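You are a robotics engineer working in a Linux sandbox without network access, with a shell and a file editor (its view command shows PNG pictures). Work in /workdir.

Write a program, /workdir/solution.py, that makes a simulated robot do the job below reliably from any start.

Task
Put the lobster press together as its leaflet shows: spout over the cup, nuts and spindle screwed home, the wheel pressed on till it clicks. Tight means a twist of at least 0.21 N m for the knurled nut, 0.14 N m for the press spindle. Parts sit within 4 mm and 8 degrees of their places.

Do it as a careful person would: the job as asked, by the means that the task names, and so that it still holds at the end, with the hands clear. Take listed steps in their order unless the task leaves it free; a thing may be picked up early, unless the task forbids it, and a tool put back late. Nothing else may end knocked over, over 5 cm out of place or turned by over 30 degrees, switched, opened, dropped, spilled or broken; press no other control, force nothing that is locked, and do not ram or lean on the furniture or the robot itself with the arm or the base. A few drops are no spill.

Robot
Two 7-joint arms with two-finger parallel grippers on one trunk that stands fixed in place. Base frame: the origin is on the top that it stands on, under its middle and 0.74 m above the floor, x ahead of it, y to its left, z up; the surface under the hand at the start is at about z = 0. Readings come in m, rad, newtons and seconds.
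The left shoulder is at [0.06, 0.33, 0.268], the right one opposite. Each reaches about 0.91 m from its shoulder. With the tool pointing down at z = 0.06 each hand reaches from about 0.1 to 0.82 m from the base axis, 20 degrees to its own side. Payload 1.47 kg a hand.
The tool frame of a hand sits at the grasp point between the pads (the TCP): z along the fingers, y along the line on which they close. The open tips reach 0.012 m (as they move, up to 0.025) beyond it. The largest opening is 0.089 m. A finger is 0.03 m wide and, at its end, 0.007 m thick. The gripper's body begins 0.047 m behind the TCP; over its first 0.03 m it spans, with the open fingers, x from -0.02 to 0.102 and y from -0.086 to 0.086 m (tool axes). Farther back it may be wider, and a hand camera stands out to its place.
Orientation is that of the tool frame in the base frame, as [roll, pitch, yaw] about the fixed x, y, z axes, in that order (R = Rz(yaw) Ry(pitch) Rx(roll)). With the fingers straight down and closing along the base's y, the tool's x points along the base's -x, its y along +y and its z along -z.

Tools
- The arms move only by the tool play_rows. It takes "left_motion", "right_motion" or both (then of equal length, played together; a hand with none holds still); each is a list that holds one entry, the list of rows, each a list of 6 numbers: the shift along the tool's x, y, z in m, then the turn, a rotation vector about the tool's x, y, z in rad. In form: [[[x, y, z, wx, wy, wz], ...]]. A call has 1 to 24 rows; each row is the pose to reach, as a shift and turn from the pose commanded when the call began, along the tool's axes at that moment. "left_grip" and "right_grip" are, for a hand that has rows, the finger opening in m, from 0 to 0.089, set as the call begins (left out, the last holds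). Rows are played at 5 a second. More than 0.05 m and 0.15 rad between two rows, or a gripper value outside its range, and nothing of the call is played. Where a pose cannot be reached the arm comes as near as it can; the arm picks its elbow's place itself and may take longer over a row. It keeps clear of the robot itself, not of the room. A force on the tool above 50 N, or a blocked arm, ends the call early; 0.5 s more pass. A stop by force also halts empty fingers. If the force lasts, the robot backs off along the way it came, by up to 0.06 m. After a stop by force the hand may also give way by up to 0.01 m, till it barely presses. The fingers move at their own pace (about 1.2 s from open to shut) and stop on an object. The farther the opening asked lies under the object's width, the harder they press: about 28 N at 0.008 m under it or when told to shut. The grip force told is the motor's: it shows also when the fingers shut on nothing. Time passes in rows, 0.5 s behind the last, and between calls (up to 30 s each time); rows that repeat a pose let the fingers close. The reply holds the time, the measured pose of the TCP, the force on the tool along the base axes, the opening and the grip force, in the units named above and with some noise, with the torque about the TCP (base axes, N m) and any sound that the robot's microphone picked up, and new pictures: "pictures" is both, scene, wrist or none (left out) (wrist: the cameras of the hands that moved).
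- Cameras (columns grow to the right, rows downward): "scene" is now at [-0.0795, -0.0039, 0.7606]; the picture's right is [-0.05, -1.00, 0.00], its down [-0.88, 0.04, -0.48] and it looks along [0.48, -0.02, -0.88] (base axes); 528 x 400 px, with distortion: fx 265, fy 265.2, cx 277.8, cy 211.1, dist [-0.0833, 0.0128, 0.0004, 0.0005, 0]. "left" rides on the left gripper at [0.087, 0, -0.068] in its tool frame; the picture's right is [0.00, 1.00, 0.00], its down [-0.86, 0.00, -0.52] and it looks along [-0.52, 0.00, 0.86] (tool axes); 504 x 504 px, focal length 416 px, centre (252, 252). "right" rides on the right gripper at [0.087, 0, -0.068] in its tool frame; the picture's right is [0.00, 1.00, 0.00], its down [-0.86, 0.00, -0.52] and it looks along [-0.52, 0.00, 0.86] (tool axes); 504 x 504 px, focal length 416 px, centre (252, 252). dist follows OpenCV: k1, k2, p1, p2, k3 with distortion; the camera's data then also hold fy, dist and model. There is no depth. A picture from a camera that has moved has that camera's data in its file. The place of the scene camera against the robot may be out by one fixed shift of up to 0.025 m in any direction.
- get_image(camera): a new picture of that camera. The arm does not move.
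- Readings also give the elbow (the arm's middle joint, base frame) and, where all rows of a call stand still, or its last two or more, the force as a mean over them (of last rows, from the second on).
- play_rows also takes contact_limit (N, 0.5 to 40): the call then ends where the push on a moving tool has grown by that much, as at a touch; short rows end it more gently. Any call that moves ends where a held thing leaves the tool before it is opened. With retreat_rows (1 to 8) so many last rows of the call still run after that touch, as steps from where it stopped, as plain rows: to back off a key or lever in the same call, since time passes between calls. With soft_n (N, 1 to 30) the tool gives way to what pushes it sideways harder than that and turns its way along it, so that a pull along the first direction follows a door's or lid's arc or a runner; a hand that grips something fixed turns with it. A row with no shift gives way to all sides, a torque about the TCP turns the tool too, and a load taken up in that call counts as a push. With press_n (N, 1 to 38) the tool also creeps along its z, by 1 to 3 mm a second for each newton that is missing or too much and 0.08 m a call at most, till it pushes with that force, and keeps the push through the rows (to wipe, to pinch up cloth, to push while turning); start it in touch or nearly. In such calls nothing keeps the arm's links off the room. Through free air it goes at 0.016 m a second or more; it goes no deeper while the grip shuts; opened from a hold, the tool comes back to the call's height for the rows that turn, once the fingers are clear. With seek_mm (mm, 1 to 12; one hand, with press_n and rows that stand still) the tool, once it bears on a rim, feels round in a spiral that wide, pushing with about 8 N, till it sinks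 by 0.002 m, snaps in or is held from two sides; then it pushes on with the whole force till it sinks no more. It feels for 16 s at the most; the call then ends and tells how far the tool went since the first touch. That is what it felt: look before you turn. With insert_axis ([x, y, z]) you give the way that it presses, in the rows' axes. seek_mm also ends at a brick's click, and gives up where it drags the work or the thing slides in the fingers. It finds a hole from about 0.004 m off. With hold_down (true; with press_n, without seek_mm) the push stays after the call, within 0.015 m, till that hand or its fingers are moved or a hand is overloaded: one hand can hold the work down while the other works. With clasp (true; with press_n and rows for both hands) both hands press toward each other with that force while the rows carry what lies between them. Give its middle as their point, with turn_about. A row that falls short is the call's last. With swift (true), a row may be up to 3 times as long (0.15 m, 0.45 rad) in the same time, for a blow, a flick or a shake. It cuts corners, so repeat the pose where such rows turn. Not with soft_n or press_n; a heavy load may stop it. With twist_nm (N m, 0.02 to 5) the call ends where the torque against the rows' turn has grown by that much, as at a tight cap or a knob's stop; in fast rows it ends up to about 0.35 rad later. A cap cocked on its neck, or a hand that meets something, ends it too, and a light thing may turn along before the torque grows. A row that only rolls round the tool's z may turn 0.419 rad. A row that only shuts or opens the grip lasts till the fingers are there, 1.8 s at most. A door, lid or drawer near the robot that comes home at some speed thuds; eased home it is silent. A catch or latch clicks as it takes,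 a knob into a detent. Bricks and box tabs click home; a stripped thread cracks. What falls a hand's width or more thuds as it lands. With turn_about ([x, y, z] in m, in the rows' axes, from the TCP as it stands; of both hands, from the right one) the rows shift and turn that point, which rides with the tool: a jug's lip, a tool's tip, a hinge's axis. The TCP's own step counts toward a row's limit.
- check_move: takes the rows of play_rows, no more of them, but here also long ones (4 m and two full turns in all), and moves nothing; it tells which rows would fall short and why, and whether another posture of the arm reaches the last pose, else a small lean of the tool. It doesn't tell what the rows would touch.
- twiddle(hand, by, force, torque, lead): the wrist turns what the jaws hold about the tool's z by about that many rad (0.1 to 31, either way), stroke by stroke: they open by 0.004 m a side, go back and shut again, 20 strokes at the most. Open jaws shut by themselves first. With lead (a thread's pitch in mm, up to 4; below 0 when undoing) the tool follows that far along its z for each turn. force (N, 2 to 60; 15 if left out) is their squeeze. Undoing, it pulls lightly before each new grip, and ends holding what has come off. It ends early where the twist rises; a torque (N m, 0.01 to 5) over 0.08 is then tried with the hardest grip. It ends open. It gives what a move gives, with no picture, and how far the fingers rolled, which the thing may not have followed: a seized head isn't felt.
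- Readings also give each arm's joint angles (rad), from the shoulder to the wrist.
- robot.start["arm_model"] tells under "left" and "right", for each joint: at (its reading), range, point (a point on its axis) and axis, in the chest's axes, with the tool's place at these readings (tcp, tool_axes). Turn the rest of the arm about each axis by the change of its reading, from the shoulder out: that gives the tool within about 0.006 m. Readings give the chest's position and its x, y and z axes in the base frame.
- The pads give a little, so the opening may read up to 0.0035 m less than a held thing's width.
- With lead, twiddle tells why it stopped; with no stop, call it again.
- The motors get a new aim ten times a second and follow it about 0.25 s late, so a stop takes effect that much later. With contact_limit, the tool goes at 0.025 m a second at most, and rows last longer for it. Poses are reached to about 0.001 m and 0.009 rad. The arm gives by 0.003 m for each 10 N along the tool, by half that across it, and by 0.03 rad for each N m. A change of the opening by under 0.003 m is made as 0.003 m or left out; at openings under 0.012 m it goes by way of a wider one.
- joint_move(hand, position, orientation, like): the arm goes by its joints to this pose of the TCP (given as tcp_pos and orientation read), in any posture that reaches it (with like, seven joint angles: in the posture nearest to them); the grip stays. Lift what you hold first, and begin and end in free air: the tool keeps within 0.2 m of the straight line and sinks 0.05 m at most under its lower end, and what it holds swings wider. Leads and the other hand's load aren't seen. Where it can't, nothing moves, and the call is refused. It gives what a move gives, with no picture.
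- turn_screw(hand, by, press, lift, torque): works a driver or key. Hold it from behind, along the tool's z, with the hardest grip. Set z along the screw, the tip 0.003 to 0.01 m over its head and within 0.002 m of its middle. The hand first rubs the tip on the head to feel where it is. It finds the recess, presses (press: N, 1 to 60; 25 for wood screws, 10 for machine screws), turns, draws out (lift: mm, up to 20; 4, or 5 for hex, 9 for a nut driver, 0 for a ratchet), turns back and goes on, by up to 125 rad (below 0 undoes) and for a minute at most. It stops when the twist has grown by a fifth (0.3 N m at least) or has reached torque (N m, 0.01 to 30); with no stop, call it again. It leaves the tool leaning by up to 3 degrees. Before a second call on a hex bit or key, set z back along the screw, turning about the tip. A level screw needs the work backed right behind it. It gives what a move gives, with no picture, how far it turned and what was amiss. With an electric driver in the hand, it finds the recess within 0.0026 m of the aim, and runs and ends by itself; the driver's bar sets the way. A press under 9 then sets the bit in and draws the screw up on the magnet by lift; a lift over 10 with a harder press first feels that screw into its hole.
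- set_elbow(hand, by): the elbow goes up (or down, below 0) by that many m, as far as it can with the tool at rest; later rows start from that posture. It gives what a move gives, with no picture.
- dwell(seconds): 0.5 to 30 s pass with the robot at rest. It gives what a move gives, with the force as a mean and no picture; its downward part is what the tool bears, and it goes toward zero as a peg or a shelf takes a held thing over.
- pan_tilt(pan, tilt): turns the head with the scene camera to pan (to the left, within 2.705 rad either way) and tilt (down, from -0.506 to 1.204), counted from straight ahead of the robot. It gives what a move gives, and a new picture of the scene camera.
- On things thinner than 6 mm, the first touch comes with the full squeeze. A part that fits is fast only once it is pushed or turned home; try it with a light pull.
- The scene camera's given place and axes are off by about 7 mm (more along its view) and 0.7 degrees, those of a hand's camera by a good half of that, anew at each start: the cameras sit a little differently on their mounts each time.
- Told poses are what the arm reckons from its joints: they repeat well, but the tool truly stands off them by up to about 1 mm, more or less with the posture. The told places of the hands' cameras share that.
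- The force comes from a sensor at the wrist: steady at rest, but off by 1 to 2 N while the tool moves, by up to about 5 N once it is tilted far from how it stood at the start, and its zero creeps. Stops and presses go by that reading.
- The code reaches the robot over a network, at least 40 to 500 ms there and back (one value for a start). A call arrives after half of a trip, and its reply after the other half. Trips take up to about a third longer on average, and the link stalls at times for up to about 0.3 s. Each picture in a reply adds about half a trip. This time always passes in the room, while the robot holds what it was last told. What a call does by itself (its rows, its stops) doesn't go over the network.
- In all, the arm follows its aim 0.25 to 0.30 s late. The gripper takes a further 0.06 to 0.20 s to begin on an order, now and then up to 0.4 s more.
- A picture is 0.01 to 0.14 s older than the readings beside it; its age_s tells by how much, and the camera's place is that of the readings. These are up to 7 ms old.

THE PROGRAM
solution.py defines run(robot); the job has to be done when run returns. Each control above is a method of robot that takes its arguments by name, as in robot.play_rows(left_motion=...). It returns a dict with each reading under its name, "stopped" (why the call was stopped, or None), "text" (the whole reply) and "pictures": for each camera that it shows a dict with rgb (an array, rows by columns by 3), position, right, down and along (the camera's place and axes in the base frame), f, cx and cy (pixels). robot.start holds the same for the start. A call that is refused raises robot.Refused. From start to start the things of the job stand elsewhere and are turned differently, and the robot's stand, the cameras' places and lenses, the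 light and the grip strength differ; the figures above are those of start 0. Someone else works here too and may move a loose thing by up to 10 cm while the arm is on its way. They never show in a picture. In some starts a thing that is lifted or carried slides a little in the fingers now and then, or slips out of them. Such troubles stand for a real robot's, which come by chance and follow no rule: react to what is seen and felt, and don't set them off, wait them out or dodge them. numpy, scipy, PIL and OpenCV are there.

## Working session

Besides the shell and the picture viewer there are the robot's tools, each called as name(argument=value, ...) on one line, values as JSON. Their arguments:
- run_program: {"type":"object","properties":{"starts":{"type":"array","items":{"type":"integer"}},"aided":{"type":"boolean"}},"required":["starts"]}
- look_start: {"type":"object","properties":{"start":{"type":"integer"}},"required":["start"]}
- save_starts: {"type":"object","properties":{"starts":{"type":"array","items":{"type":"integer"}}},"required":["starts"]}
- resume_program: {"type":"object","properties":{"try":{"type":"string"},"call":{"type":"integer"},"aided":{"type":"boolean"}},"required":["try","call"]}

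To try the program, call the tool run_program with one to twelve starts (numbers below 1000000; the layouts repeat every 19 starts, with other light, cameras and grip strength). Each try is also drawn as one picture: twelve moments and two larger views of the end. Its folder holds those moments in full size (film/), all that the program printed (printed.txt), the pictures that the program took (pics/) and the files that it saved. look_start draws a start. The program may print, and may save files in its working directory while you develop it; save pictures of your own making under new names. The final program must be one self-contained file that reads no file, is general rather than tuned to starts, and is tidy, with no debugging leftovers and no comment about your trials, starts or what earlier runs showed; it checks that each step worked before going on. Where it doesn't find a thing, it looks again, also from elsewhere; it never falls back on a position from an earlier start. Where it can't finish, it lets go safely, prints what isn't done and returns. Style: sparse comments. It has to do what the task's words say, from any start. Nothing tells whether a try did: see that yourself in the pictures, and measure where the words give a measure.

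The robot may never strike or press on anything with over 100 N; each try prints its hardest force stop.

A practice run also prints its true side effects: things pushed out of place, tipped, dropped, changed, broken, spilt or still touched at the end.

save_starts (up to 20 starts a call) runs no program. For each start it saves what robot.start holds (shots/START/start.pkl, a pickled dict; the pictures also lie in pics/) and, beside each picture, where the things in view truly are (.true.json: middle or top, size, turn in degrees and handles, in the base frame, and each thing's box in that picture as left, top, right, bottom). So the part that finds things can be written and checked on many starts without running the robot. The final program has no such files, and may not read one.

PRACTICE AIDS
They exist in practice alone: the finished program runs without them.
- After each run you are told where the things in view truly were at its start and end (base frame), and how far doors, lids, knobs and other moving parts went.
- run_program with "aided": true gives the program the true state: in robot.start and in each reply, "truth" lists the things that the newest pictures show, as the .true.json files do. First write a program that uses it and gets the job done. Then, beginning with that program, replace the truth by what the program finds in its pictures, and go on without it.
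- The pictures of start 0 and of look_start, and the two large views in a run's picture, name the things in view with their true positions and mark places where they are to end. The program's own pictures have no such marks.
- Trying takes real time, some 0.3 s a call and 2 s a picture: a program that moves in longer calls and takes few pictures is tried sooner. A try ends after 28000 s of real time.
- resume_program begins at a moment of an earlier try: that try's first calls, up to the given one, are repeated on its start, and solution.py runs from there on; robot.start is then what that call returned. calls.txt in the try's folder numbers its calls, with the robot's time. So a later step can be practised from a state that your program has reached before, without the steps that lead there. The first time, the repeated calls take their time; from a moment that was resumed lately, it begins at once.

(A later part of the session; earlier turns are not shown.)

```bash
cd /workdir && cat src/f_spot.py src/e_world.py
```

```text
# ---------------------------------------------------------------- telling parts in pictures

LYING_STILL = vec(0.004, 0.004, 0.0007, 0.002, 0.002, 0.05)
PROPPED = vec(0.004, 0.004, 0.004, 0.15, 0.15, 0.08)
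SMALL_BRASS = (FOOT, NUT, SPINDLE)
# Flipped about this height (mm), a part looks much the same.
WAISTS = {NUT: 9.5, SPINDLE: 35.3, CUP: 15.4, POT: 32.8, BASKET: 41, WHEEL: 8.8}


def coloured_right(view, thing):
    seen = view.shows(thing.dots) & ~thing.hides(thing.dots, view.pose.p)
    stuffs = thing.shape.stuffs
    stuff = next(s for s in ("brass", "copper", "wood", "steel") if s in stuffs)
    u, v = view.project(thing.dots[seen & (stuffs == stuff)]).round().astype(int).T
    if len(u) < 3:
        return False
    yellow, red = view.yellow[v, u], view.red[v, u]
    brass, copper = np.mean(yellow - red > 0.2), np.mean((red > 0.33) & (red > 0.7 * yellow))
    return {"brass": brass > 0.25, "copper": copper > 0.3, "wood": np.mean(yellow > 0.15) > 0.5,
            "steel": brass < 0.4 and copper < 0.5}[stuff]


def parallax(views, point):
    ways = [point - view.pose.p for view in views]
    return max((angle(a, b) for a in ways for b in ways), default=0.0)


def convincing(thing):
    return thing.score > (0.52 if thing.shape in (COLUMN, WHEEL, SPINDLE, POT) else 0.58)


def askew(thing):
    """Whether it stands at an angle at which only something else can keep it."""
    return min(abs(math.radians(tip) - thing.tilt) for tip in (0, *thing.shape.tips)) > 0.25


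def with_spout(views, pose, covers=()):
    """The pot, turned about its axis to where the views show the spout; in doubt, turned little."""
    body, step = Thing(POT_BODY, pose), 0.07 * min(norm(view.pose.p - pose.p) for view in views)
    turns = np.arange(-math.pi, math.pi, step)
    turned = [pose @ Pose(R=yaw_rot(a)) for a in turns]
    traces = ([Trace(view, SPOUT, p, 2, [body, *covers]) for view in views] for p in turned)
    support = [sum(t.weight @ (t.support(p) - 0.3) for t in some) for some, p in zip(traces, turned)]
    return Thing(POT, turned[np.argmax(support + 3 * np.exp(-np.abs(turns) / 0.4))])


def flipped(thing):
    waist = WAISTS[thing.shape] * MM if thing.shape in WAISTS else thing.shape.middle[2]
    return Thing(thing.shape, thing.pose @ Pose(2 * waist * UP, np.diag([1.0, -1, -1])), thing.score)


def mouth_votes(views, thing, covers):
    """For the basket, whose inside is the deeper red: above zero if its mouth shows at the expected end, else below."""
    votes, disc = 0.0, np.vstack([hoop(r, 0)[::6] for r in (12, 20, 28, 33)]) * MM
    ends = ((1, flipped(thing).pose), (-1, thing.pose)) if thing.shape is BASKET else ()
    for view, (sign, end) in itertools.product(views, ends):
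        points = end(disc)
        seen = view.shows(points) & (angle(-end.axis, view.pose.p - end.p) < 1.15)
        for cover in covers:
            seen[seen] = ~cover.hides(points[seen], view.pose.p)
        if seen.mean() > 0.4:
            votes += sign * (np.median(sample(view.red, view.project(points[seen])[None])) - 0.65)
    return votes


class Spotter:
    """Finds the missing parts in the pictures that it is given. One seen from a single side is only a suspect."""

    def __init__(self, world):
        self.world, self.views, self.suspects = world, [], []

    def unexplained(self, view, without_arms):
        """The pixels that no known thing accounts for."""
        lens = copy.copy(view)
        lens.free = view.free.copy()
        for centre, radius in zip(view.robot.centres[0], view.robot.radii) if without_arms else ():
            lens.blank(centre + hoop(radius, 0) @ swing(UP, unit(centre - view.pose.p)).T, 2)
        for thing in self.world.things():
            if thing.shape in (BASE, BOARD):
                points = thing.pose(thing.shape.edges(thing.pose.local(view.pose.p))[0])
                for u, v in view.project(points[view.shows(points)]).round().astype(int).tolist():
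                    cv2.circle(lens.free, (u, v), 3, 0, -1)
            else:
                for skin in thing.shape.skins:
                    lens.blank(thing.pose(skin), 2)
        return lens.free

    def witnesses(self, thing):
        """The views that show the thing best."""
        rated = []
        for view in self.views:
            seen, distance = view.shows(thing.dots), norm(thing.middle - view.pose.p)
            if seen.mean() > 0.3 and distance < 0.7:
                for cover in [view.robot, *self.world.things()]:
                    seen[seen] = ~cover.hides(thing.dots[seen], view.pose.p)
                if seen.mean() > (0.3 if thing.shape is BOARD else 0.5):
                    rated.append((seen.mean() / distance, view))
        views = []
        for _, view in sorted(rated, key=lambda r: -r[0]):
            if all(parallax([view, other], thing.middle) > 0.08 for other in views):
                views.append(view)
        return views[:4]

    def overlap(self, thing, but=None):
        """How deep the thing reaches into the bench or into anything known; below zero if it floats."""
        near = [t for t in self.world.things(but) if norm(t.middle - thing.middle) < t.shape.size + thing.shape.size]
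        twins = [0.01 for t in near if t.shape in KIT and norm(t.middle - thing.middle) < 0.02]
        depths = (-t.distance(thing.dots).min() - 0.018 * (t is MAST) for t in near)
        return max([-thing.dots[:, 2].min(), *depths, *twins])

    def laid_flat(self, thing):
        """The resting pose that is nearest to the thing's."""
        shape, pose = thing.shape, thing.pose
        tip = min((0, *shape.tips), key=lambda t: abs(math.radians(t) - thing.tilt))
        aside = unit(pose.axis * [1, 1, 0] + 1e-9)
        R = swing(pose.axis, math.cos(math.radians(tip)) * UP + math.sin(math.radians(tip)) * aside) @ pose.R
        pose = Pose(thing.middle - R @ shape.middle, R)
        floor = 0.0 if shape is BOARD else np.nan_to_num(self.world.floor(thing.middle[None]))[0]
        return pose.raised(floor - pose(shape.skin)[:, 2].min())

    def refine(self, views, thing, width, but=None):
        """The best pose near the given one: lying flat or, if that tells clearly more, propped on something."""
        covers, shape = self.world.things(but), thing.shape
        flat = fit(views, shape, self.laid_flat(thing), LYING_STILL, width, covers)
        level = np.ptp(np.nan_to_num(self.world.floor(flat.dots))) < 0.001
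        alone = shape is COLUMN and flat.tilt < 0.1 or all(t.distance(flat.dots + 0.006 * UP).min() > 0.002 for t in covers)
        if shape is BOARD or level and alone and flat.score > 0.64:
            return flat
        starts = [flat.pose, thing.pose]
        if shape.size < 0.04:
            starts += [flat.pose.turned(rot(0.45 * heading(a)), flat.middle).raised(0.004) for a in np.arange(6) * 1.05]
        propped = [fit(views, shape, pose, PROPPED, width, covers) for pose in starts]
        propped = max(propped, key=lambda t: t.evidence - 5000 * max(0, abs(self.overlap(t, but) + 0.001) - 0.003))
        clearer = propped.score > flat.score + 0.05 and propped.evidence > flat.evidence
        plausible = clearer and -0.0045 < self.overlap(propped, but) < 0.0025
        return propped if plausible or self.overlap(flat, but) > 0.002 else flat

    def hunches(self, view, shape, tips, centre, reach, free, count):
        """Poses that one view speaks for."""
        model = POT_BODY if shape is POT else shape
        slack = 3 if shape in (BRIDGE, BOARD) or len(tips) > 1 and shape not in SMALL_BRASS else 2
        pixel = norm(centre - view.pose.p) / view.f
        brass = cv2.blur(((view.yellow - view.red > 0.2) * free).astype(np.float32), (int(0.03 / pixel),) * 2)

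        def floor(points):
            height = self.world.floor(points) * (shape is not BOARD)
            if shape in SMALL_BRASS:
                share = sample(brass, view.project(points + UP * (np.nan_to_num(height)[:, None] + 0.02))[None])[0]
                height[share < 0.1] = np.nan
            return height

        for hunch in sweep(view, model, model.rests(tips, 3 * slack * pixel), centre, reach, free, slack, count, floor):
            if hunch.score > 0.17 and coloured_right(view, hunch) and self.overlap(hunch) < 0.009:
                loose = PROPPED if shape in (WHEEL, BRIDGE) or askew(hunch) else LYING_STILL
                found = fit([view], model, hunch.pose, loose, 4, [view.robot, *self.world.things()])
                edge_on = shape in (POT, CUP, RAM) and abs(unit(view.pose.p - found.middle) @ found.pose.axis) < 0.12
                if found.score > 0.45 and found.seen > 0.4 and not edge_on:
                    yield Thing(shape, found.pose, found.score)

    def identify(self, view, hunch, free):
        """The best of all the readings of what lies there, judged in every view that shows it."""
        def merit(thing):
            return thing.evidence + 0.25 * abs(thing.evidence) * (thing.tilt < 0.7 and thing.shape not in SMALL_BRASS)

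        views, covers = self.witnesses(hunch) or [view], self.world.things()
        rivals, place = [hunch], view.at_height(view.project(hunch.middle), 0.02)
        if hunch.shape is POT:
            body = fit(views, POT_BODY, hunch.pose, PROPPED if askew(hunch) else LYING_STILL, 7, covers)
            rivals = [with_spout(views, body.pose)]
        for shape in SMALL_BRASS if hunch.shape in SMALL_BRASS else ():
            for tip in (0, *shape.tips):
                rivals += self.hunches(view, shape, [tip], place, 0.025, free, 1)
        found = sorted((fit(views, r.shape, self.laid_flat(r), LYING_STILL, 7, covers) for r in rivals), key=merit)
        best = max((self.refine(views, t, 6) for t in found[-3:] + rivals[:askew(hunch)]), key=merit)
        votes = mouth_votes(views, best, covers)
        if votes < 0 or not votes and best.shape in WAISTS and (best.tilt > 0.7 or best.score < 0.64 or best.shape is WHEEL):
            twin = self.refine(views, with_spout(views, flipped(best).pose) if best.shape is POT else flipped(best), 6)
            best = twin if votes else max(best, twin, key=merit)
        best.backers = [v for v, score in zip(views, best.scores) if score > 0.5]
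        return best

    def wanted(self, shape):
        return self.world.board is None if shape is BOARD else self.world.missing(shape) > 0

    def study(self, view, upset):
        """Looks for everything that is missing; `upset` tells for some shapes how far they may be tipped."""
        centre = view.at_height(view.centre - [0, 30], 0)
        for shape in filter(self.wanted, (BOARD, *KIT)):
            free, tried = self.unexplained(view, shape in upset and shape not in SMALL_BRASS), []
            tips = (0, *shape.tips) if shape in SMALL_BRASS else (0, *upset.get(shape, ()))
            earlier = [s for s in self.suspects if s.shape is shape and view in self.witnesses(s)]
            self.suspects = [s for s in self.suspects if s not in earlier]
            fresh = self.hunches(view, shape, tips, centre, 0.3, free, 8 if shape in upset else 4)
            for hunch in itertools.chain(earlier, fresh):
                again = any(norm(hunch.middle - p) < 0.025 for p in tried)
                if again or not self.wanted(shape) or self.overlap(hunch) > 0.009:
                    continue
                found = self.identify(view, hunch, free)
                if not convincing(found) or self.overlap(found) > 0.005 or not self.wanted(found.shape):
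                    continue
                tried.append(found.middle)
                self.suspects = [s for s in self.suspects
                                 if s.shape is not found.shape or norm(s.middle - found.middle) > 0.03]
                if parallax(found.backers, found.middle) < 0.22:
                    self.suspects.append(found)
                elif shape is BOARD:
                    self.world.board = found
                else:
                    self.world.loose.append(found)
        self.suspects = [s for s in self.suspects if self.wanted(s.shape) and self.overlap(s) < 0.005]
        view.vote_maps.clear()


# ---------------------------------------------------------------- what is where

CAMERA = vec(0.087, 0, -0.068)
MAST = Thing(Shape("mast", [Lathe([(0, 0), (53, 0), (53, 60), (42, 60), (42, 100), (0, 100)]),
                            Block((-100, -26, 75), (86, 26, 125)),
                            Tube([(0, 0, 110), (-100, 0, 560), (-100, 0, 760)], 40)], [], math.tau, 8), Pose())
# The room as seen from the press, which is fixed to the bench: side wall, back wall, end of the bench.
SIDE_WALL, BACK_WALL, BENCH_END = -0.595, 0.36, 0.62
BENCH_FRONT = -0.08


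class Balls:
    def __init__(self, centres, radii):
        self.centres, self.radii = centres, radii

    def __add__(self, other):
        return Balls(np.concatenate([self.centres, other.centres], -2), np.r_[self.radii, other.radii])

    def at(self, *poses):
        return Balls(np.array([pose(self.centres) for pose in poses]), self.radii)

    def on(self, p, R):
        return Balls(self.centres @ R.transpose(0, 2, 1) + p[:, None], self.radii)

    def distance(self, points):
        apart = cdist(points.reshape(-1, 3), self.centres.reshape(-1, 3)) - self.radii
        return apart.min(1).reshape(points.shape[:-1])

    def lowest(self):
        return (self.centres[..., 2] - self.radii).min(-1)

    def hides(self, points, eye):
        way, offsets = points - eye, self.centres.reshape(-1, 3) - eye
        s = np.clip(way @ offsets.T / (norm(way) ** 2)[:, None], 0, 1)
        return (norm(s[..., None] * way[:, None] - offsets) < self.radii).any(1)


def gripper_balls(gap, fingers=True):
    half, tip = gap / 2 / MM, tip_depth(gap) / MM
    out, back = (np.interp(gap, [0, 0.032, 0.089], v) for v in ([54, 68, 88], [-40, -47, -68]))
    side = [(0, out - 10, back - 3, 14), (0, (out + 30) / 2, (back - 93) / 2, 14), (5, 11, -69, 23), (5, 32, -69, 23),
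            (3, 22, -100, 35), (0, 17, -130, 40), (-44, 9, -96, 19), (-44, 9, -112, 19), (0, 12, -172, 44)]
    side += [(x, half + 12, tip - 48, 12) for x in (-5, 5)] + [(0, (half + out) / 2, (tip + back - 51) / 2, 13)]
    if fingers:
        side += [(x, half + 3.25, tip - z, 3.3) for x in (-12.7, -6.3, 0, 6.3, 12.7) for z in (3.3, 9, 16, 24, 33)]
        side += [(x, half + 7.5, tip - z, 6) for x in (-3, 3) for z in (17, 28, 39)]
    side = np.array(side)
    balls = np.vstack([side, side * [1, -1, 1, 1], [(94, 0, -83, 24), (68, 0, -101, 11), (52, 0, -112, 11)]]) * MM
    return Balls(balls[:, :3], balls[:, 3])


class World:
    def __init__(self):
        self.base = self.board = self.leaflet = None
        self.loose, self.placed = [], []
        self.doubt = 0.03

    def things(self, but=None):
        known = [MAST, self.base, self.board, self.leaflet, *self.placed, *self.loose]
        return [t for t in known if t is not None and t is not but]

    def missing(self, shape):
        return KIT[shape] - sum(t.shape is shape for t in self.loose + self.placed)

    def walls(self, points):
        x, y, z = np.moveaxis(self.base.pose.local(points), -1, 0)
        beyond = np.maximum(np.maximum(BENCH_END - y, z - 0.3), 0.14 - points[..., 0])
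        return np.minimum(np.minimum(y - SIDE_WALL, BACK_WALL - x), beyond)

    def floor(self, points):
        """The height of the top under each point; NaN off the bench."""
        height = np.zeros(len(points))
        for thing in (self.board, self.base):
            if thing is not None:
                plate = thing.shape.solids[0]
                height[plate.distance(thing.pose.local(points * [1, 1, 0] + 0.005 * UP)) < 0] = plate.high[2]
        y = self.base.pose.local(points)[:, 1]
        return np.where((self.walls(points) > 0.01) & (y < BENCH_END) & (points[:, 0] > BENCH_FRONT), height, np.nan)

    def clearance(self, balls, but=None, leeway=0.006):
        """How far each set of balls stays from everything except the table top, up to 4 cm."""
        points, radii = balls.centres, np.broadcast_to(balls.radii, balls.centres.shape[:-1])
        room = np.minimum(self.walls(points) - 0.012 - self.doubt - radii, 0.04)
        for thing in self.things(but):
            near = norm(points - thing.middle) < thing.shape.size + radii + 0.04
            if near.any():
                spare = leeway if thing.shape is LEAFLET else 0.0
                room[near] = np.minimum(room[near], thing.distance(points[near]) - radii[near] - spare)
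        return room.min(-1)
```

```bash
cd /workdir && cat src/g_eyes.py; cat tmp/st.py; cat dev/hooks.py
```

```text
# ---------------------------------------------------------------- finding things

FIRMLY_HELD = vec(0.0005, 0.0003, 0.002, 0.003, 0.003, 0.003)
LOOSELY_HELD = vec(0.003, 0.0006, 0.003, 0.01, 0.06, 0.01)
SEATED = vec(0.001, 0.001, 0.001, 0.005, 0.005, 0.04)
FINGER_EDGES = [[(15, 46.4, 11.5), (15, 50.4, 11.5)], [(12, 44.4, 11.2), (-11, 44.4, 11.2)],
                [(-14.05, 44.4, 8.2), (-14.05, 44.4, -8.8)], [(15, 52.2, 10), (15, 52.2, -4)]]
FINGERS = Shape("fingers", [Tube([(0, 0, -60), (0, 0, -61)], 0.1)],
                [np.array(edge) * [1, side, 1] for edge in FINGER_EDGES for side in (-1, 1)], math.tau, 1)


def mount_by_fingers(views, mount):
    """Shifts the camera so that the wide-open fingers are where all the pictures show them."""
    lens = copy.copy(views[0])
    lens.pose = mount
    field = np.mean([v.field / np.sqrt(norm(v.field)[..., None] + 1e-9) for v in views], 0)
    field = cv2.GaussianBlur(field.astype(np.float32), (0, 0), 1.2)
    points, along = (np.vstack(x) for x in zip(*FINGERS.creases))
    tx, ty = unit(lens.project(points + 1e-4 * along) - lens.project(points)).T
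    across, deep = np.arange(-13, 13.1, 0.5) * MM, np.arange(-12, 12.1, 1.0) * MM
    shifts = np.stack(np.meshgrid(across, across, deep), -1).reshape(-1, 3) @ mount.R.T
    scores = []
    for some in np.array_split(shifts, 16):
        found = sample(field, lens.project(points - some[:, None]))
        scores.append(found[..., 0] @ (ty * ty - tx * tx) - found[..., 1] @ (2 * tx * ty))
    return mount.shifted(shifts[np.concatenate(scores).argmax()])


def calibrate(views, base, mount):
    """Fits the camera's mount and the base's pose together, to the fingers and the base as seen from several sides.
    Also tells how well each view agrees."""
    loose = vec(0.004, 0.004, 0.004, 0.006, 0.006, 0.006, 0.02, 0.02, 0.0005, 0.001, 0.001, 0.03)
    x = np.zeros(12)
    near = [copy.copy(v) for v in views]
    for view in near:
        view.free = view.frame

    def posed(x):
        d = x * loose
        camera = nudged(mount, vec(0, 0, 0), d[:6])
        for view, twin in zip(views, near):
            view.pose, twin.pose = view.tool @ camera, camera
        return camera, [nudged(base, base.p, d[6:])] * len(views) + [Pose()] * len(near)

    for spread in (6, 4.5, 3, 2, 1.5, 1.2, 1, 0.8, 0.7):
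        pose = posed(x)[1][0]
        traces = [Trace(v, BASE, pose, math.ceil(2.2 * spread + 1), v.cover) for v in views]
        traces += [Trace(v, FINGERS, Pose(), 3) for v in near]
        slopes = [[t.shift(p) / 0.01 for t, p in zip(traces, posed(x + 0.01 * e)[1])] for e in np.eye(12)]
        x = settle(traces, [np.stack(s, 1) for s in zip(*slopes)], x, [spread] * 3)
    camera, poses = posed(x)
    scores = np.array([t.weight @ t.support(p) / (t.weight.sum() + 2) for t, p in zip(traces, poses)])
    return camera, poses[0], np.minimum(scores[:len(views)], scores[len(views):].max())


def vantage(target, distance, yaw, lean=0.0):
    """The tool pose that puts the target in the open part of the hand camera's picture."""
    R = tool_down(yaw, lean)
    return Pose(target - R @ (CAMERA + distance * vec(-0.39, 0, 0.92)), R)


class Chart:
    """How much each spot of the bench still needs looking at."""

    def __init__(self, world, hands, near, spread):
        spots = np.stack(np.meshgrid(np.arange(-0.05, 0.9, 0.025), np.arange(-1, 1, 0.025), [0.012]), -1).reshape(-1, 3)
        spots[:, 2] += world.floor(spots)
        spots = spots[~np.isnan(spots[:, 2])]
        room = np.min([MAST.distance(spots), *(norm((spots - hand.arm.foot)[:, :2]) - 0.06 for hand in hands)], 0)
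        behind = (np.abs(world.leaflet.pose.local(spots) - [0.2, 0, 0]) < [0.2, 0.21, 1]).all(1)
        self.world, self.hands, self.spots = world, hands, spots[(room > 0.015) & ~behind]
        self.need = 1 / (1 + (norm((self.spots - near)[:, :2]) / spread) ** 3)

    def framed(self, view, points):
        inside = np.abs(view.project(points) - view.centre).max(1) < view.centre.min() - 25
        return inside & view.shows(points) & (norm(points - view.pose.p) < 0.56)

    def visible(self, view, points):
        seen = self.framed(view, points)
        for cover in [view.robot, *self.world.things()]:
            seen[seen] = ~cover.hides(points[seen], view.pose.p)
        return seen

    def mark(self, view):
        self.need[self.framed(view, self.spots)] *= 0.7
        self.need[self.visible(view, self.spots)] *= 0.1

    def outlooks(self, suspect):
        """Hands and tool poses, first those that show the suspect from a new side and the most of what is needed."""
        points, need, targets = self.spots, self.need, []
        if suspect is None:
            for spot in points[np.argsort(-need)[:500]]:
                if all(norm(spot - t) > 0.09 for t in targets):
                    targets.append(spot)
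        else:
            targets = [suspect.middle + 0.05 * heading(a) for a in np.arange(4) * math.pi / 2] + [suspect.middle]
            points, need = np.vstack([points, suspect.dots[::8]]), np.r_[need, np.full(len(suspect.dots[::8]), 15.0)]
        options = []
        for hand, target, yaw in itertools.product(self.hands, targets, np.arange(12) * math.pi / 6):
            pose = vantage(target, 0.4 if suspect is None else 0.36, yaw)
            if 0.22 < norm((pose.p - hand.arm.foot)[:2]) < 0.62 and self.world.walls(pose.p) > 0.1:
                lens = copy.copy(hand.lens)
                lens.pose = pose @ hand.mount
                if suspect is None or all(parallax([lens, v], suspect.middle) > 0.4 for v in suspect.backers):
                    shift, turn = hand.pose.gap_to(pose)
                    ease = 1 / (1 + 0.3 * shift + 0.08 * turn + 0.4 * hand.parked)
                    options.append((need[self.framed(lens, points)].sum() * ease, ease, lens, hand, pose))
        options.sort(key=lambda o: -o[0])
        trunks = self.hands[0].trunk() + self.hands[1].trunk()
        for first in range(0, min(len(options), 150), 30):
            for option in options[first:first + 30]:
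                option[2].robot = trunks
            rated = sorted(options[first:first + 30], key=lambda o: -need[self.visible(o[2], points)].sum() * o[1])
            yield from (option[3:] for option in rated)


class Eyes:
    def __init__(self, link, world, hands):
        self.link, self.world, self.hands = link, world, hands

    def overview(self, picture):
        view = View(picture, told_pose(picture))
        view.robot = self.hands[0].body() + self.hands[1].body()
        return view

    def find_press(self):
        """Finds the base and the leaflet with the head camera."""
        for pan, tilt in ((None, None), (0, 1.05), (-0.4, 1.0), (0.4, 1.0), (0, 0.8)):
            reply = self.link.call("pan_tilt", pan=pan, tilt=tilt) if tilt else self.link.call("get_image", camera="scene")
            view = self.overview(reply["pictures"]["scene"])
            rests = [Pose(R=yaw_rot(a)) for a in np.arange(-0.36, 0.37, 0.06)]
            hunch = sweep(view, BASE, rests, vec(0.4, 0, 0), 0.45, view.free)[0]
            if hunch.score > 0.38:
                base = fit([view], BASE, hunch.pose, vec(0.01, 0.01, 0.015, 0.005, 0.005, 0.05), 3, [view.robot])
                rests = [Pose(UP * base.pose.p[2], yaw_rot(base.pose.yaw + a)) for a in np.arange(-0.3, 0.31, 0.03)]
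                hunches = sweep(view, LEAFLET, rests, base.pose((0.15, 0, 0)), 0.2, view.free, count=4)
                leaflet = max((fit([view], LEAFLET, h.pose, vec(0.01, 0.01, 0.002, 0.002, 0.002, 0.03), 3, [view.robot])
                               for h in hunches), key=lambda t: t.score)
                if leaflet.score > 0.4:
                    for thing in (base, leaflet):
                        thing.pose = Pose(thing.pose.p * [1, 1, 0], yaw_rot(thing.pose.yaw))
                    self.world.base, self.world.leaflet, self.world.doubt = base, leaflet, 0.03
                    return
        raise Setback("the press is not in sight")

    def visit(self, hand, poses):
        """Takes a picture from the first of the poses that the hand can get to."""
        outline, other = hand.outline(WIDE), hand.other.parked_body()
        roomy = (p for p in poses if self.world.clearance(outline.at(p))[0] > 0.03 and hand.strain([p], other, 1.6) < 1.6)
        for pose in itertools.islice(roomy, 3):
            hand.other.park()
            with suppress(Setback):
                hand.travel(pose, grip=WIDE)
                return hand.look()
        return None

    def calibrate(self, hand):
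        """Measures the hand's camera and the base in three views, replacing any view that disagrees."""
        world, views, scores = self.world, [], [0.0]
        target, rough = world.base.pose((-0.025, 0, 0.03)), world.base.pose
        rests = [Pose(R=yaw_rot(rough.yaw + a)) for a in (-0.04, -0.02, 0, 0.02, 0.04)]
        for _ in range(6):
            if len(views) == 3:
                views.pop(np.argmin(scores))
            free = [a for a in np.arange(0, math.tau, 0.26) if all(abs(wrap(a - v.tool.yaw)) > 1.4 for v in views)]
            free.sort(key=lambda a: abs(wrap(a - hand.pose.yaw)))
            views += filter(None, [self.visit(hand, [vantage(target, d, a + math.pi) for a in free for d in (0.4, 0.46)])])
            if len(views) < 2:
                continue
            mount = mount_by_fingers(views, hand.mount)
            for view in views:
                view.mount_on(view.tool, mount, view.gap)
                view.cover = [view.robot, world.leaflet]
            found = [sweep(v, BASE, rests, rough.p, 0.07, v.free, slack=4)[0].pose.p for v in views]
            mount, site, scores = calibrate(views, Pose(np.median(found, 0), rough.R), mount)
            log("  calibrate", hand.name, scores, site.p)
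            if len(views) == 3 and min(scores) > 0.72:
                break
        if np.median(scores) < 0.55:
            raise Setback("the press doesn't look as expected")
        hand.mount, hand.site, hand.lens = mount, site, views[0]
        level = Pose(site.p * [1, 1, 0], yaw_rot(site.yaw))
        world.leaflet.pose = level @ rough.inv() @ world.leaflet.pose
        world.base.pose, world.doubt = level, 0.0
        return views

    def search(self, near, spread, upset, views=(), limit=16):
        """Looks over the bench, from `near` outward, until nothing is missing."""
        spotter, chart, checked = Spotter(self.world), Chart(self.world, self.hands, near, spread), []
        spotter.views, known = list(views), list(self.world.loose)
        for view in views:
            chart.mark(view)
            spotter.study(view, upset)
        for _ in range(limit):
            if not any(map(spotter.wanted, (BOARD, *KIT))):
                break
            suspect = max((s for s in spotter.suspects if sum(norm(s.middle - p) < 0.03 for p in checked) < 2),
                          key=lambda s: s.score, default=None)
            if suspect is not None:
                checked.append(suspect.middle)
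            views = (self.visit(hand, [pose]) for hand, pose in chart.outlooks(suspect))
            view = next((v for v in views if v is not None), None)
            if view is not None:
                chart.mark(view)
                spotter.views.append(view)
                spotter.study(view, upset)
        for part in self.world.loose:
            if part not in known and part.shape in (CUP, BASKET) and abs(part.pose.axis[2]) < 0.5:
                self.look_into(part)

    def look_into(self, part):
        """Settles which end of a lying vessel is its mouth."""
        bearing = math.atan2(part.pose.axis[1], part.pose.axis[0])
        slants = (0.5, 0), (0.5, 0.5), (0.5, -0.5), (0.3, 0), (0.3, 0.4), (0.3, -0.4)
        poses = [vantage(part.middle, 0.33, bearing + end + a, lean) for lean, a in slants for end in (math.pi, 0)]
        for hand in sorted(self.hands, key=lambda h: norm(part.middle - h.arm.foot)):
            view = self.visit(hand, poses)
            if view is not None:
                same, twin = (Spotter(self.world).refine([view, *part.backers], t, 4, part) for t in (part, flipped(part)))
                votes = mouth_votes([view], same, self.world.things(part))
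                log("   look_into", votes, same.evidence, twin.evidence, view.n)
                part.pose = (same if (votes or same.evidence - twin.evidence) > 0 else twin).pose
                return

    def confirm(self, part, view):
        """Measures a loose part anew from close by; False if it is no longer there."""
        spotter, shape, views = Spotter(self.world), part.shape, [*part.close_views[-3:], view]
        starts = [part]
        if len(views) == 1:
            rest = part.pose.shifted(-part.middle * [1, 1, 0])
            starts += sweep(view, shape, [rest], part.middle, 0.025, view.free, slack=3, count=1)
        found = max((spotter.refine(views, t, 6 if len(views) == 1 else 3, part) for t in starts), key=lambda t: t.evidence)
        if shape is POT:
            found = spotter.refine(views, with_spout(views, found.pose), 3, part)
        log("   confirm", (found.middle - part.middle) * 1000, found.score, found.scores, found.tilt, found.seen, view.n)
        score = found.score if found.tilt < 0.7 else found.scores.mean()
        if min(score, found.scores[-1] + 0.05) < 0.48 or not coloured_right(view, found):
            return False
        part.pose, part.close_views = found.pose, views
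        return True

    def check_hold(self, hand):
        """Measures how the held part sits between the pads: it may have sunk, or also turned."""
        view, shape, tool = hand.look(), hand.held.shape, hand.pose
        expected, pinch, plumb = tool @ hand.held.pose, tool((0, 0, 0.017)), swing(tool.axis, -UP) @ tool.R
        sunk = max((fit([view], shape, expected.raised(-dz), FIRMLY_HELD, 3, frame=plumb, about=pinch)
                    for dz in (0, 0.003, 0.006)), key=lambda t: t.evidence)
        shifts = np.stack(np.meshgrid(np.arange(-14, 15), [0], np.arange(-14, 23)), -1).reshape(-1, 3) * MM @ tool.R.T
        hunches = []
        for tip in np.arange(-10, 11) * 0.03 if sunk.score < 0.58 else ():
            pose = expected.turned(rot(tip * tool.R[:, 1]), pinch)
            edges = [x[::2] for x in shape.edges(pose.local(view.pose.p))]
            score = scan(view, view.votes(3) * view.free, pose, edges, shifts)
            hunches.append(Thing(shape, pose.shifted(shifts[score.argmax()]), score.max()))
        starts = [sunk, *sorted(hunches, key=lambda t: -t.score)[:4]]
        slid = max((fit([view], shape, t.pose, LOOSELY_HELD, 5, frame=tool.R, about=pinch) for t in starts),
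                   key=lambda t: t.evidence)
        for f in (sunk, slid):
            d = tool.inv() @ f.pose
            log("   inhand", (d(shape.middle) - hand.held.middle) * 1000, rotvec(d.R @ hand.held.pose.R.T) * 1000, f.score, f.evidence, view.n)
        found = slid if slid.score > max(sunk.score + 0.07, 0.55) and slid.evidence > sunk.evidence else sunk
        hand.held.pose = tool.inv() @ found.pose

    def face(self, hand):
        """Pictures of the press from the front left and right, where the spout stands out."""
        target, turns = hand.site((-0.05, 0, 0.05)), vec(0.9, 0.6, 1.2, 0.3, 1.5)
        sides = [[vantage(target, d, hand.site.yaw + side * a) for a in turns for d in (0.3, 0.38)] for side in (-1, 1)]
        sides.sort(key=lambda poses: hand.pose.gap_to(poses[0])[1])
        return list(filter(None, (self.visit(hand, poses) for poses in sides)))

    def inspect(self, hand, shape, place):
        """The part that should sit at the place, as it shows from near the hand or else from two more sides."""
        goal, views = hand.site @ place, shape is POT and self.face(hand) or [hand.look()]
        covers = [t for t in self.world.things() if t.pose.gap_to(goal)[0] > 0.02 or t.shape is not shape]
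        for turn in (0, 2.1, -2.1):
            if turn:
                yaws = views[0].tool.yaw + math.pi + turn + vec(0, 0.5, -0.5, 1, -1)
                poses = [vantage(goal(shape.middle), d, a) for a in yaws for d in (0.25, 0.36)]
                views += filter(None, [self.visit(hand, poses)])
            seated = fit(views, shape, goal, SEATED, 4, covers)
            if shape is POT:
                seated = fit(views, shape, with_spout(views, seated.pose, covers).pose, SEATED, 3, covers)
            log("   inspect", (seated.pose.p - goal.p) * 1000, seated.pose.gap_to(goal)[1], seated.score, seated.seen, views[-1].n)
            if seated.score > 0.55:
                return seated
        starts = [goal.raised(dz) for dz in (0, 0.005, 0.01)]
        return max((fit(views, shape, pose, PROPPED, 8, covers) for pose in starts), key=lambda t: t.evidence)
exec(open('/workdir/tmp/fl.py').read())
_jobs={}
def stage(n,k):
    """layout n with the first k steps done; the part of step k is taken off the bench"""
    if n not in _jobs:
        job,_=setup(n); _jobs[n]=job,list(job.world.loose)
        for h in job.hands[::-1]: h.park()
    job,loose=_jobs[n]; w=job.world; w.loose=list(loose); w.placed=[]; job.planner.forget()
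    for s in STEPS[:k+1]:
        w.loose.remove(next(t for t in w.loose if t.shape is s.shape))
    w.placed=[Thing(s.shape,w.base.pose@s.place) for s in STEPS[:k]]
    return job
def lay(job,shape,tip,yaw,xy):
    c=Thing(shape,shape.resting(tip,yaw)); c.pose=c.pose.shifted((vec(*xy,0)-c.middle)*[1,1,0]); return c
def verdict(job,part):
    P=job.planner; t0=time.process_time(); job.world.loose.append(part)
    try:
        if any(P.options(part.shape,part.pose,part)) or (part.shape in (FOOT,COLUMN) and any(P.options(part.shape,flipped(part).pose,part))): return 'grasp',0
        if any(P.options(part.shape,part.pose,part,choices=pinches(part))): return 'pinch',0
        r=P.shoving(part)
        return ('shove' if r else 'NONE'),round(time.process_time()-t0),*((r[0].name,(r[2].p-r[1].p).round(3),r[1].axis.round(2)) if r else ())
    finally: job.world.loose.remove(part)


# ---- dev hooks
import pickle, time
_T0=time.process_time()
def _r(x): return np.round(x,4 if np.abs(x).max(initial=0)<1 else 1).tolist() if isinstance(x,np.ndarray) else (round(float(x),3) if isinstance(x,(float,np.floating)) else x)
_LOG=open('log.txt','a',buffering=1)
def log(*a): _print(*[_r(x) for x in a],file=_LOG)
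_print=print
def print(*a): _print(*a,'#',_c[0]); log('!!',*a,'#',_c[0])
_look=Hand.look; _n=[0]
def _look2(self,*a,**k):
    v=_look(self,*a,**k); st=self.link.state; _n[0]+=1; v.n=_n[0]
    pickle.dump(dict(st['pictures'][self.name],truth=st.get('truth'),hand=self.name,mount=(self.mount.p,self.mount.R),call=_c[0],
        held=self.held and (self.held.shape.name,self.held.pose.p,self.held.pose.R),
        state={k:v for k,v in st.items() if k not in('pictures','truth')}),open(f'v{_n[0]:03d}.pkl','wb'))
    return v
Hand.look=_look2
_call=Link.call; _c=[0]
def _call2(self,control,**k):
    _c[0]+=1
    try: r=_call(self,control,**k)
    except Setback as e:
        log('  REFUSED',_c[0],control,str(e)[:150]); raise
    st=r.get('stopped')
    if (st and 'changed by as much' not in st and control!='twiddle') or r.get('heard'): log('  call',_c[0],control,'t',self.state['clock'],str(st)[:200],r.get('heard'))
    for l in extra(r.get('text','')):
        if 'out of reach' in l: log('  call',_c[0],l[:200])
    return r
Link.call=_call2
def note(hand,tag,end=None):
    s=hand.link.state; t=s.get('text','')
    log('   ',tag,'#',_c[0],'t',s['clock'],None if end is None else ((hand.pose.p-end.p)*1000).round(1),None if end is None else (rotvec(hand.pose.R@end.R.T)*1000).round(),'F',hand.reading('contact_force'),'gap',hand.gap*1000,[l[:16] if 'changed by as much' in l else l[:200] for l in extra(t)])
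def extra(t): return [l for l in t.split('\n') if not l.startswith(('left_','right_','clock','chest','head pan','left joints','right joints'))]
def snap(job,**more):
    w=job.world; P=lambda p:(p.p,p.R); T=lambda t:t and (t.shape.name,P(t.pose))
    pickle.dump(dict(arm=job.link.state['arm_model'],base=T(w.base),board=T(w.board),leaflet=T(w.leaflet),loose=[T(t) for t in w.loose],placed=[T(t) for t in w.placed],
      hands=[(P(h.mount),h.site and P(h.site),T(h.held),h.parked) for h in job.hands],more=more,
      seated={STEPS.index(s):w.placed.index(t) for s,t in job.seated.items()},done=[STEPS.index(s) for s in job.done]),open(f's{_c[0]:03d}.pkl','wb'))
def restore(robot,blob):
    import base64; d=pickle.loads(base64.b64decode(blob)); S={s.name:s for s in [*KIT,BASE,BOARD,LEAFLET]}; T=lambda t:t and Thing(S[t[0]],Pose(*t[1]))
    robot.start['arm_model']=d['arm']; robot.start['pictures']={h:robot.get_image(camera=h)['pictures'][h] for h in HANDS}
    job=Job(robot); w=job.world; w.base,w.board,w.leaflet=T(d['base']),T(d['board']),T(d['leaflet']); w.loose=[T(t) for t in d['loose']]; w.placed=[T(t) for t in d['placed']]
    for h,(m,s,held,p) in zip(job.hands,d['hands']):
        h.mount,h.site,h.held,h.parked=Pose(*m),s and Pose(*s),T(held),p
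        h.lens=View(robot.start['pictures'][h.name],h.pose@h.mount); h.lens.mount_on(h.pose,h.mount,WIDE); h.pinch=h.gap
    job.seated={STEPS[i]:w.placed[k] for i,k in d.get('seated',{}).items()}; job.done=[STEPS[i] for i in d.get('done',[])]
    return job,d['more']
_search=Eyes.search
def _search2(self,*a,**k):
    n0,t0=_n[0],time.process_time(); before=list(self.world.loose); _search(self,*a,**k)
    log('  search views',n0+1,_n[0],'cpu',time.process_time()-t0,'t',self.link.state['clock'],[(t.shape.name,_r(t.middle*1000),_r(t.tilt),_r(t.score)) for t in self.world.loose if t not in before],'missing',[s.name for s in KIT if self.world.missing(s)])
Eyes.search=_search2
_TN={'juice pot':'pot','strainer basket':'basket','press ram':'ram','sauce cup':'cup','column foot':'foot','fluted column':'column','press bridge':'bridge','knurled nut':'nut','press spindle':'spindle','hand wheel':'wheel'}
_check=Eyes.check_hold
def _check2(self,hand):
    before=hand.pose@hand.held.pose; _check(self,hand); T=[t for t in self.link.state.get('truth') or [] if _TN.get(t['name'])==hand.held.shape.name]
    if T:
        sh=hand.held.shape; now=hand.pose@hand.held.pose; mid=(sh.skin.min(0)+sh.skin.max(0))/2; t=min(T,key=lambda t:norm(vec(*t['centre'])-now(mid)))
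        log('   TRUE-before',(vec(*t['centre'])-before(mid))@hand.pose.R*1000,'TRUE-est',(vec(*t['centre'])-now(mid))@hand.pose.R*1000,'tilt true',t.get('tilt'),'est',round(math.degrees(angle(now.axis,UP)),1))
Eyes.check_hold=_check2
_swing=Hand.swing_to
def _swing2(self,q):
    r=_swing(self,q)
    if r or np.abs(self.q-q).max()>0.05: log('  swing',_c[0],r,(self.q-q))
    return r
Hand.swing_to=_swing2
_travel=Hand.travel
def _travel2(self,*a,**k):
    t0=time.process_time(); _travel(self,*a,**k); room=self.elbow_room(self.q[None])[0]
    if room<0.008 or time.process_time()-t0>4: log('  travel',_c[0],'room',room*1000,'cpu',time.process_time()-t0)
Hand.travel=_travel2
_look3=Hand.look
def _look4(self):
    before=self.pose; v=_look3(self); s,t=before.gap_to(self.pose)
    if s>0.0003 or t>0.002: log('  unsteady',v.n,s*1000,t*1000)
    return v
Hand.look=_look4
```

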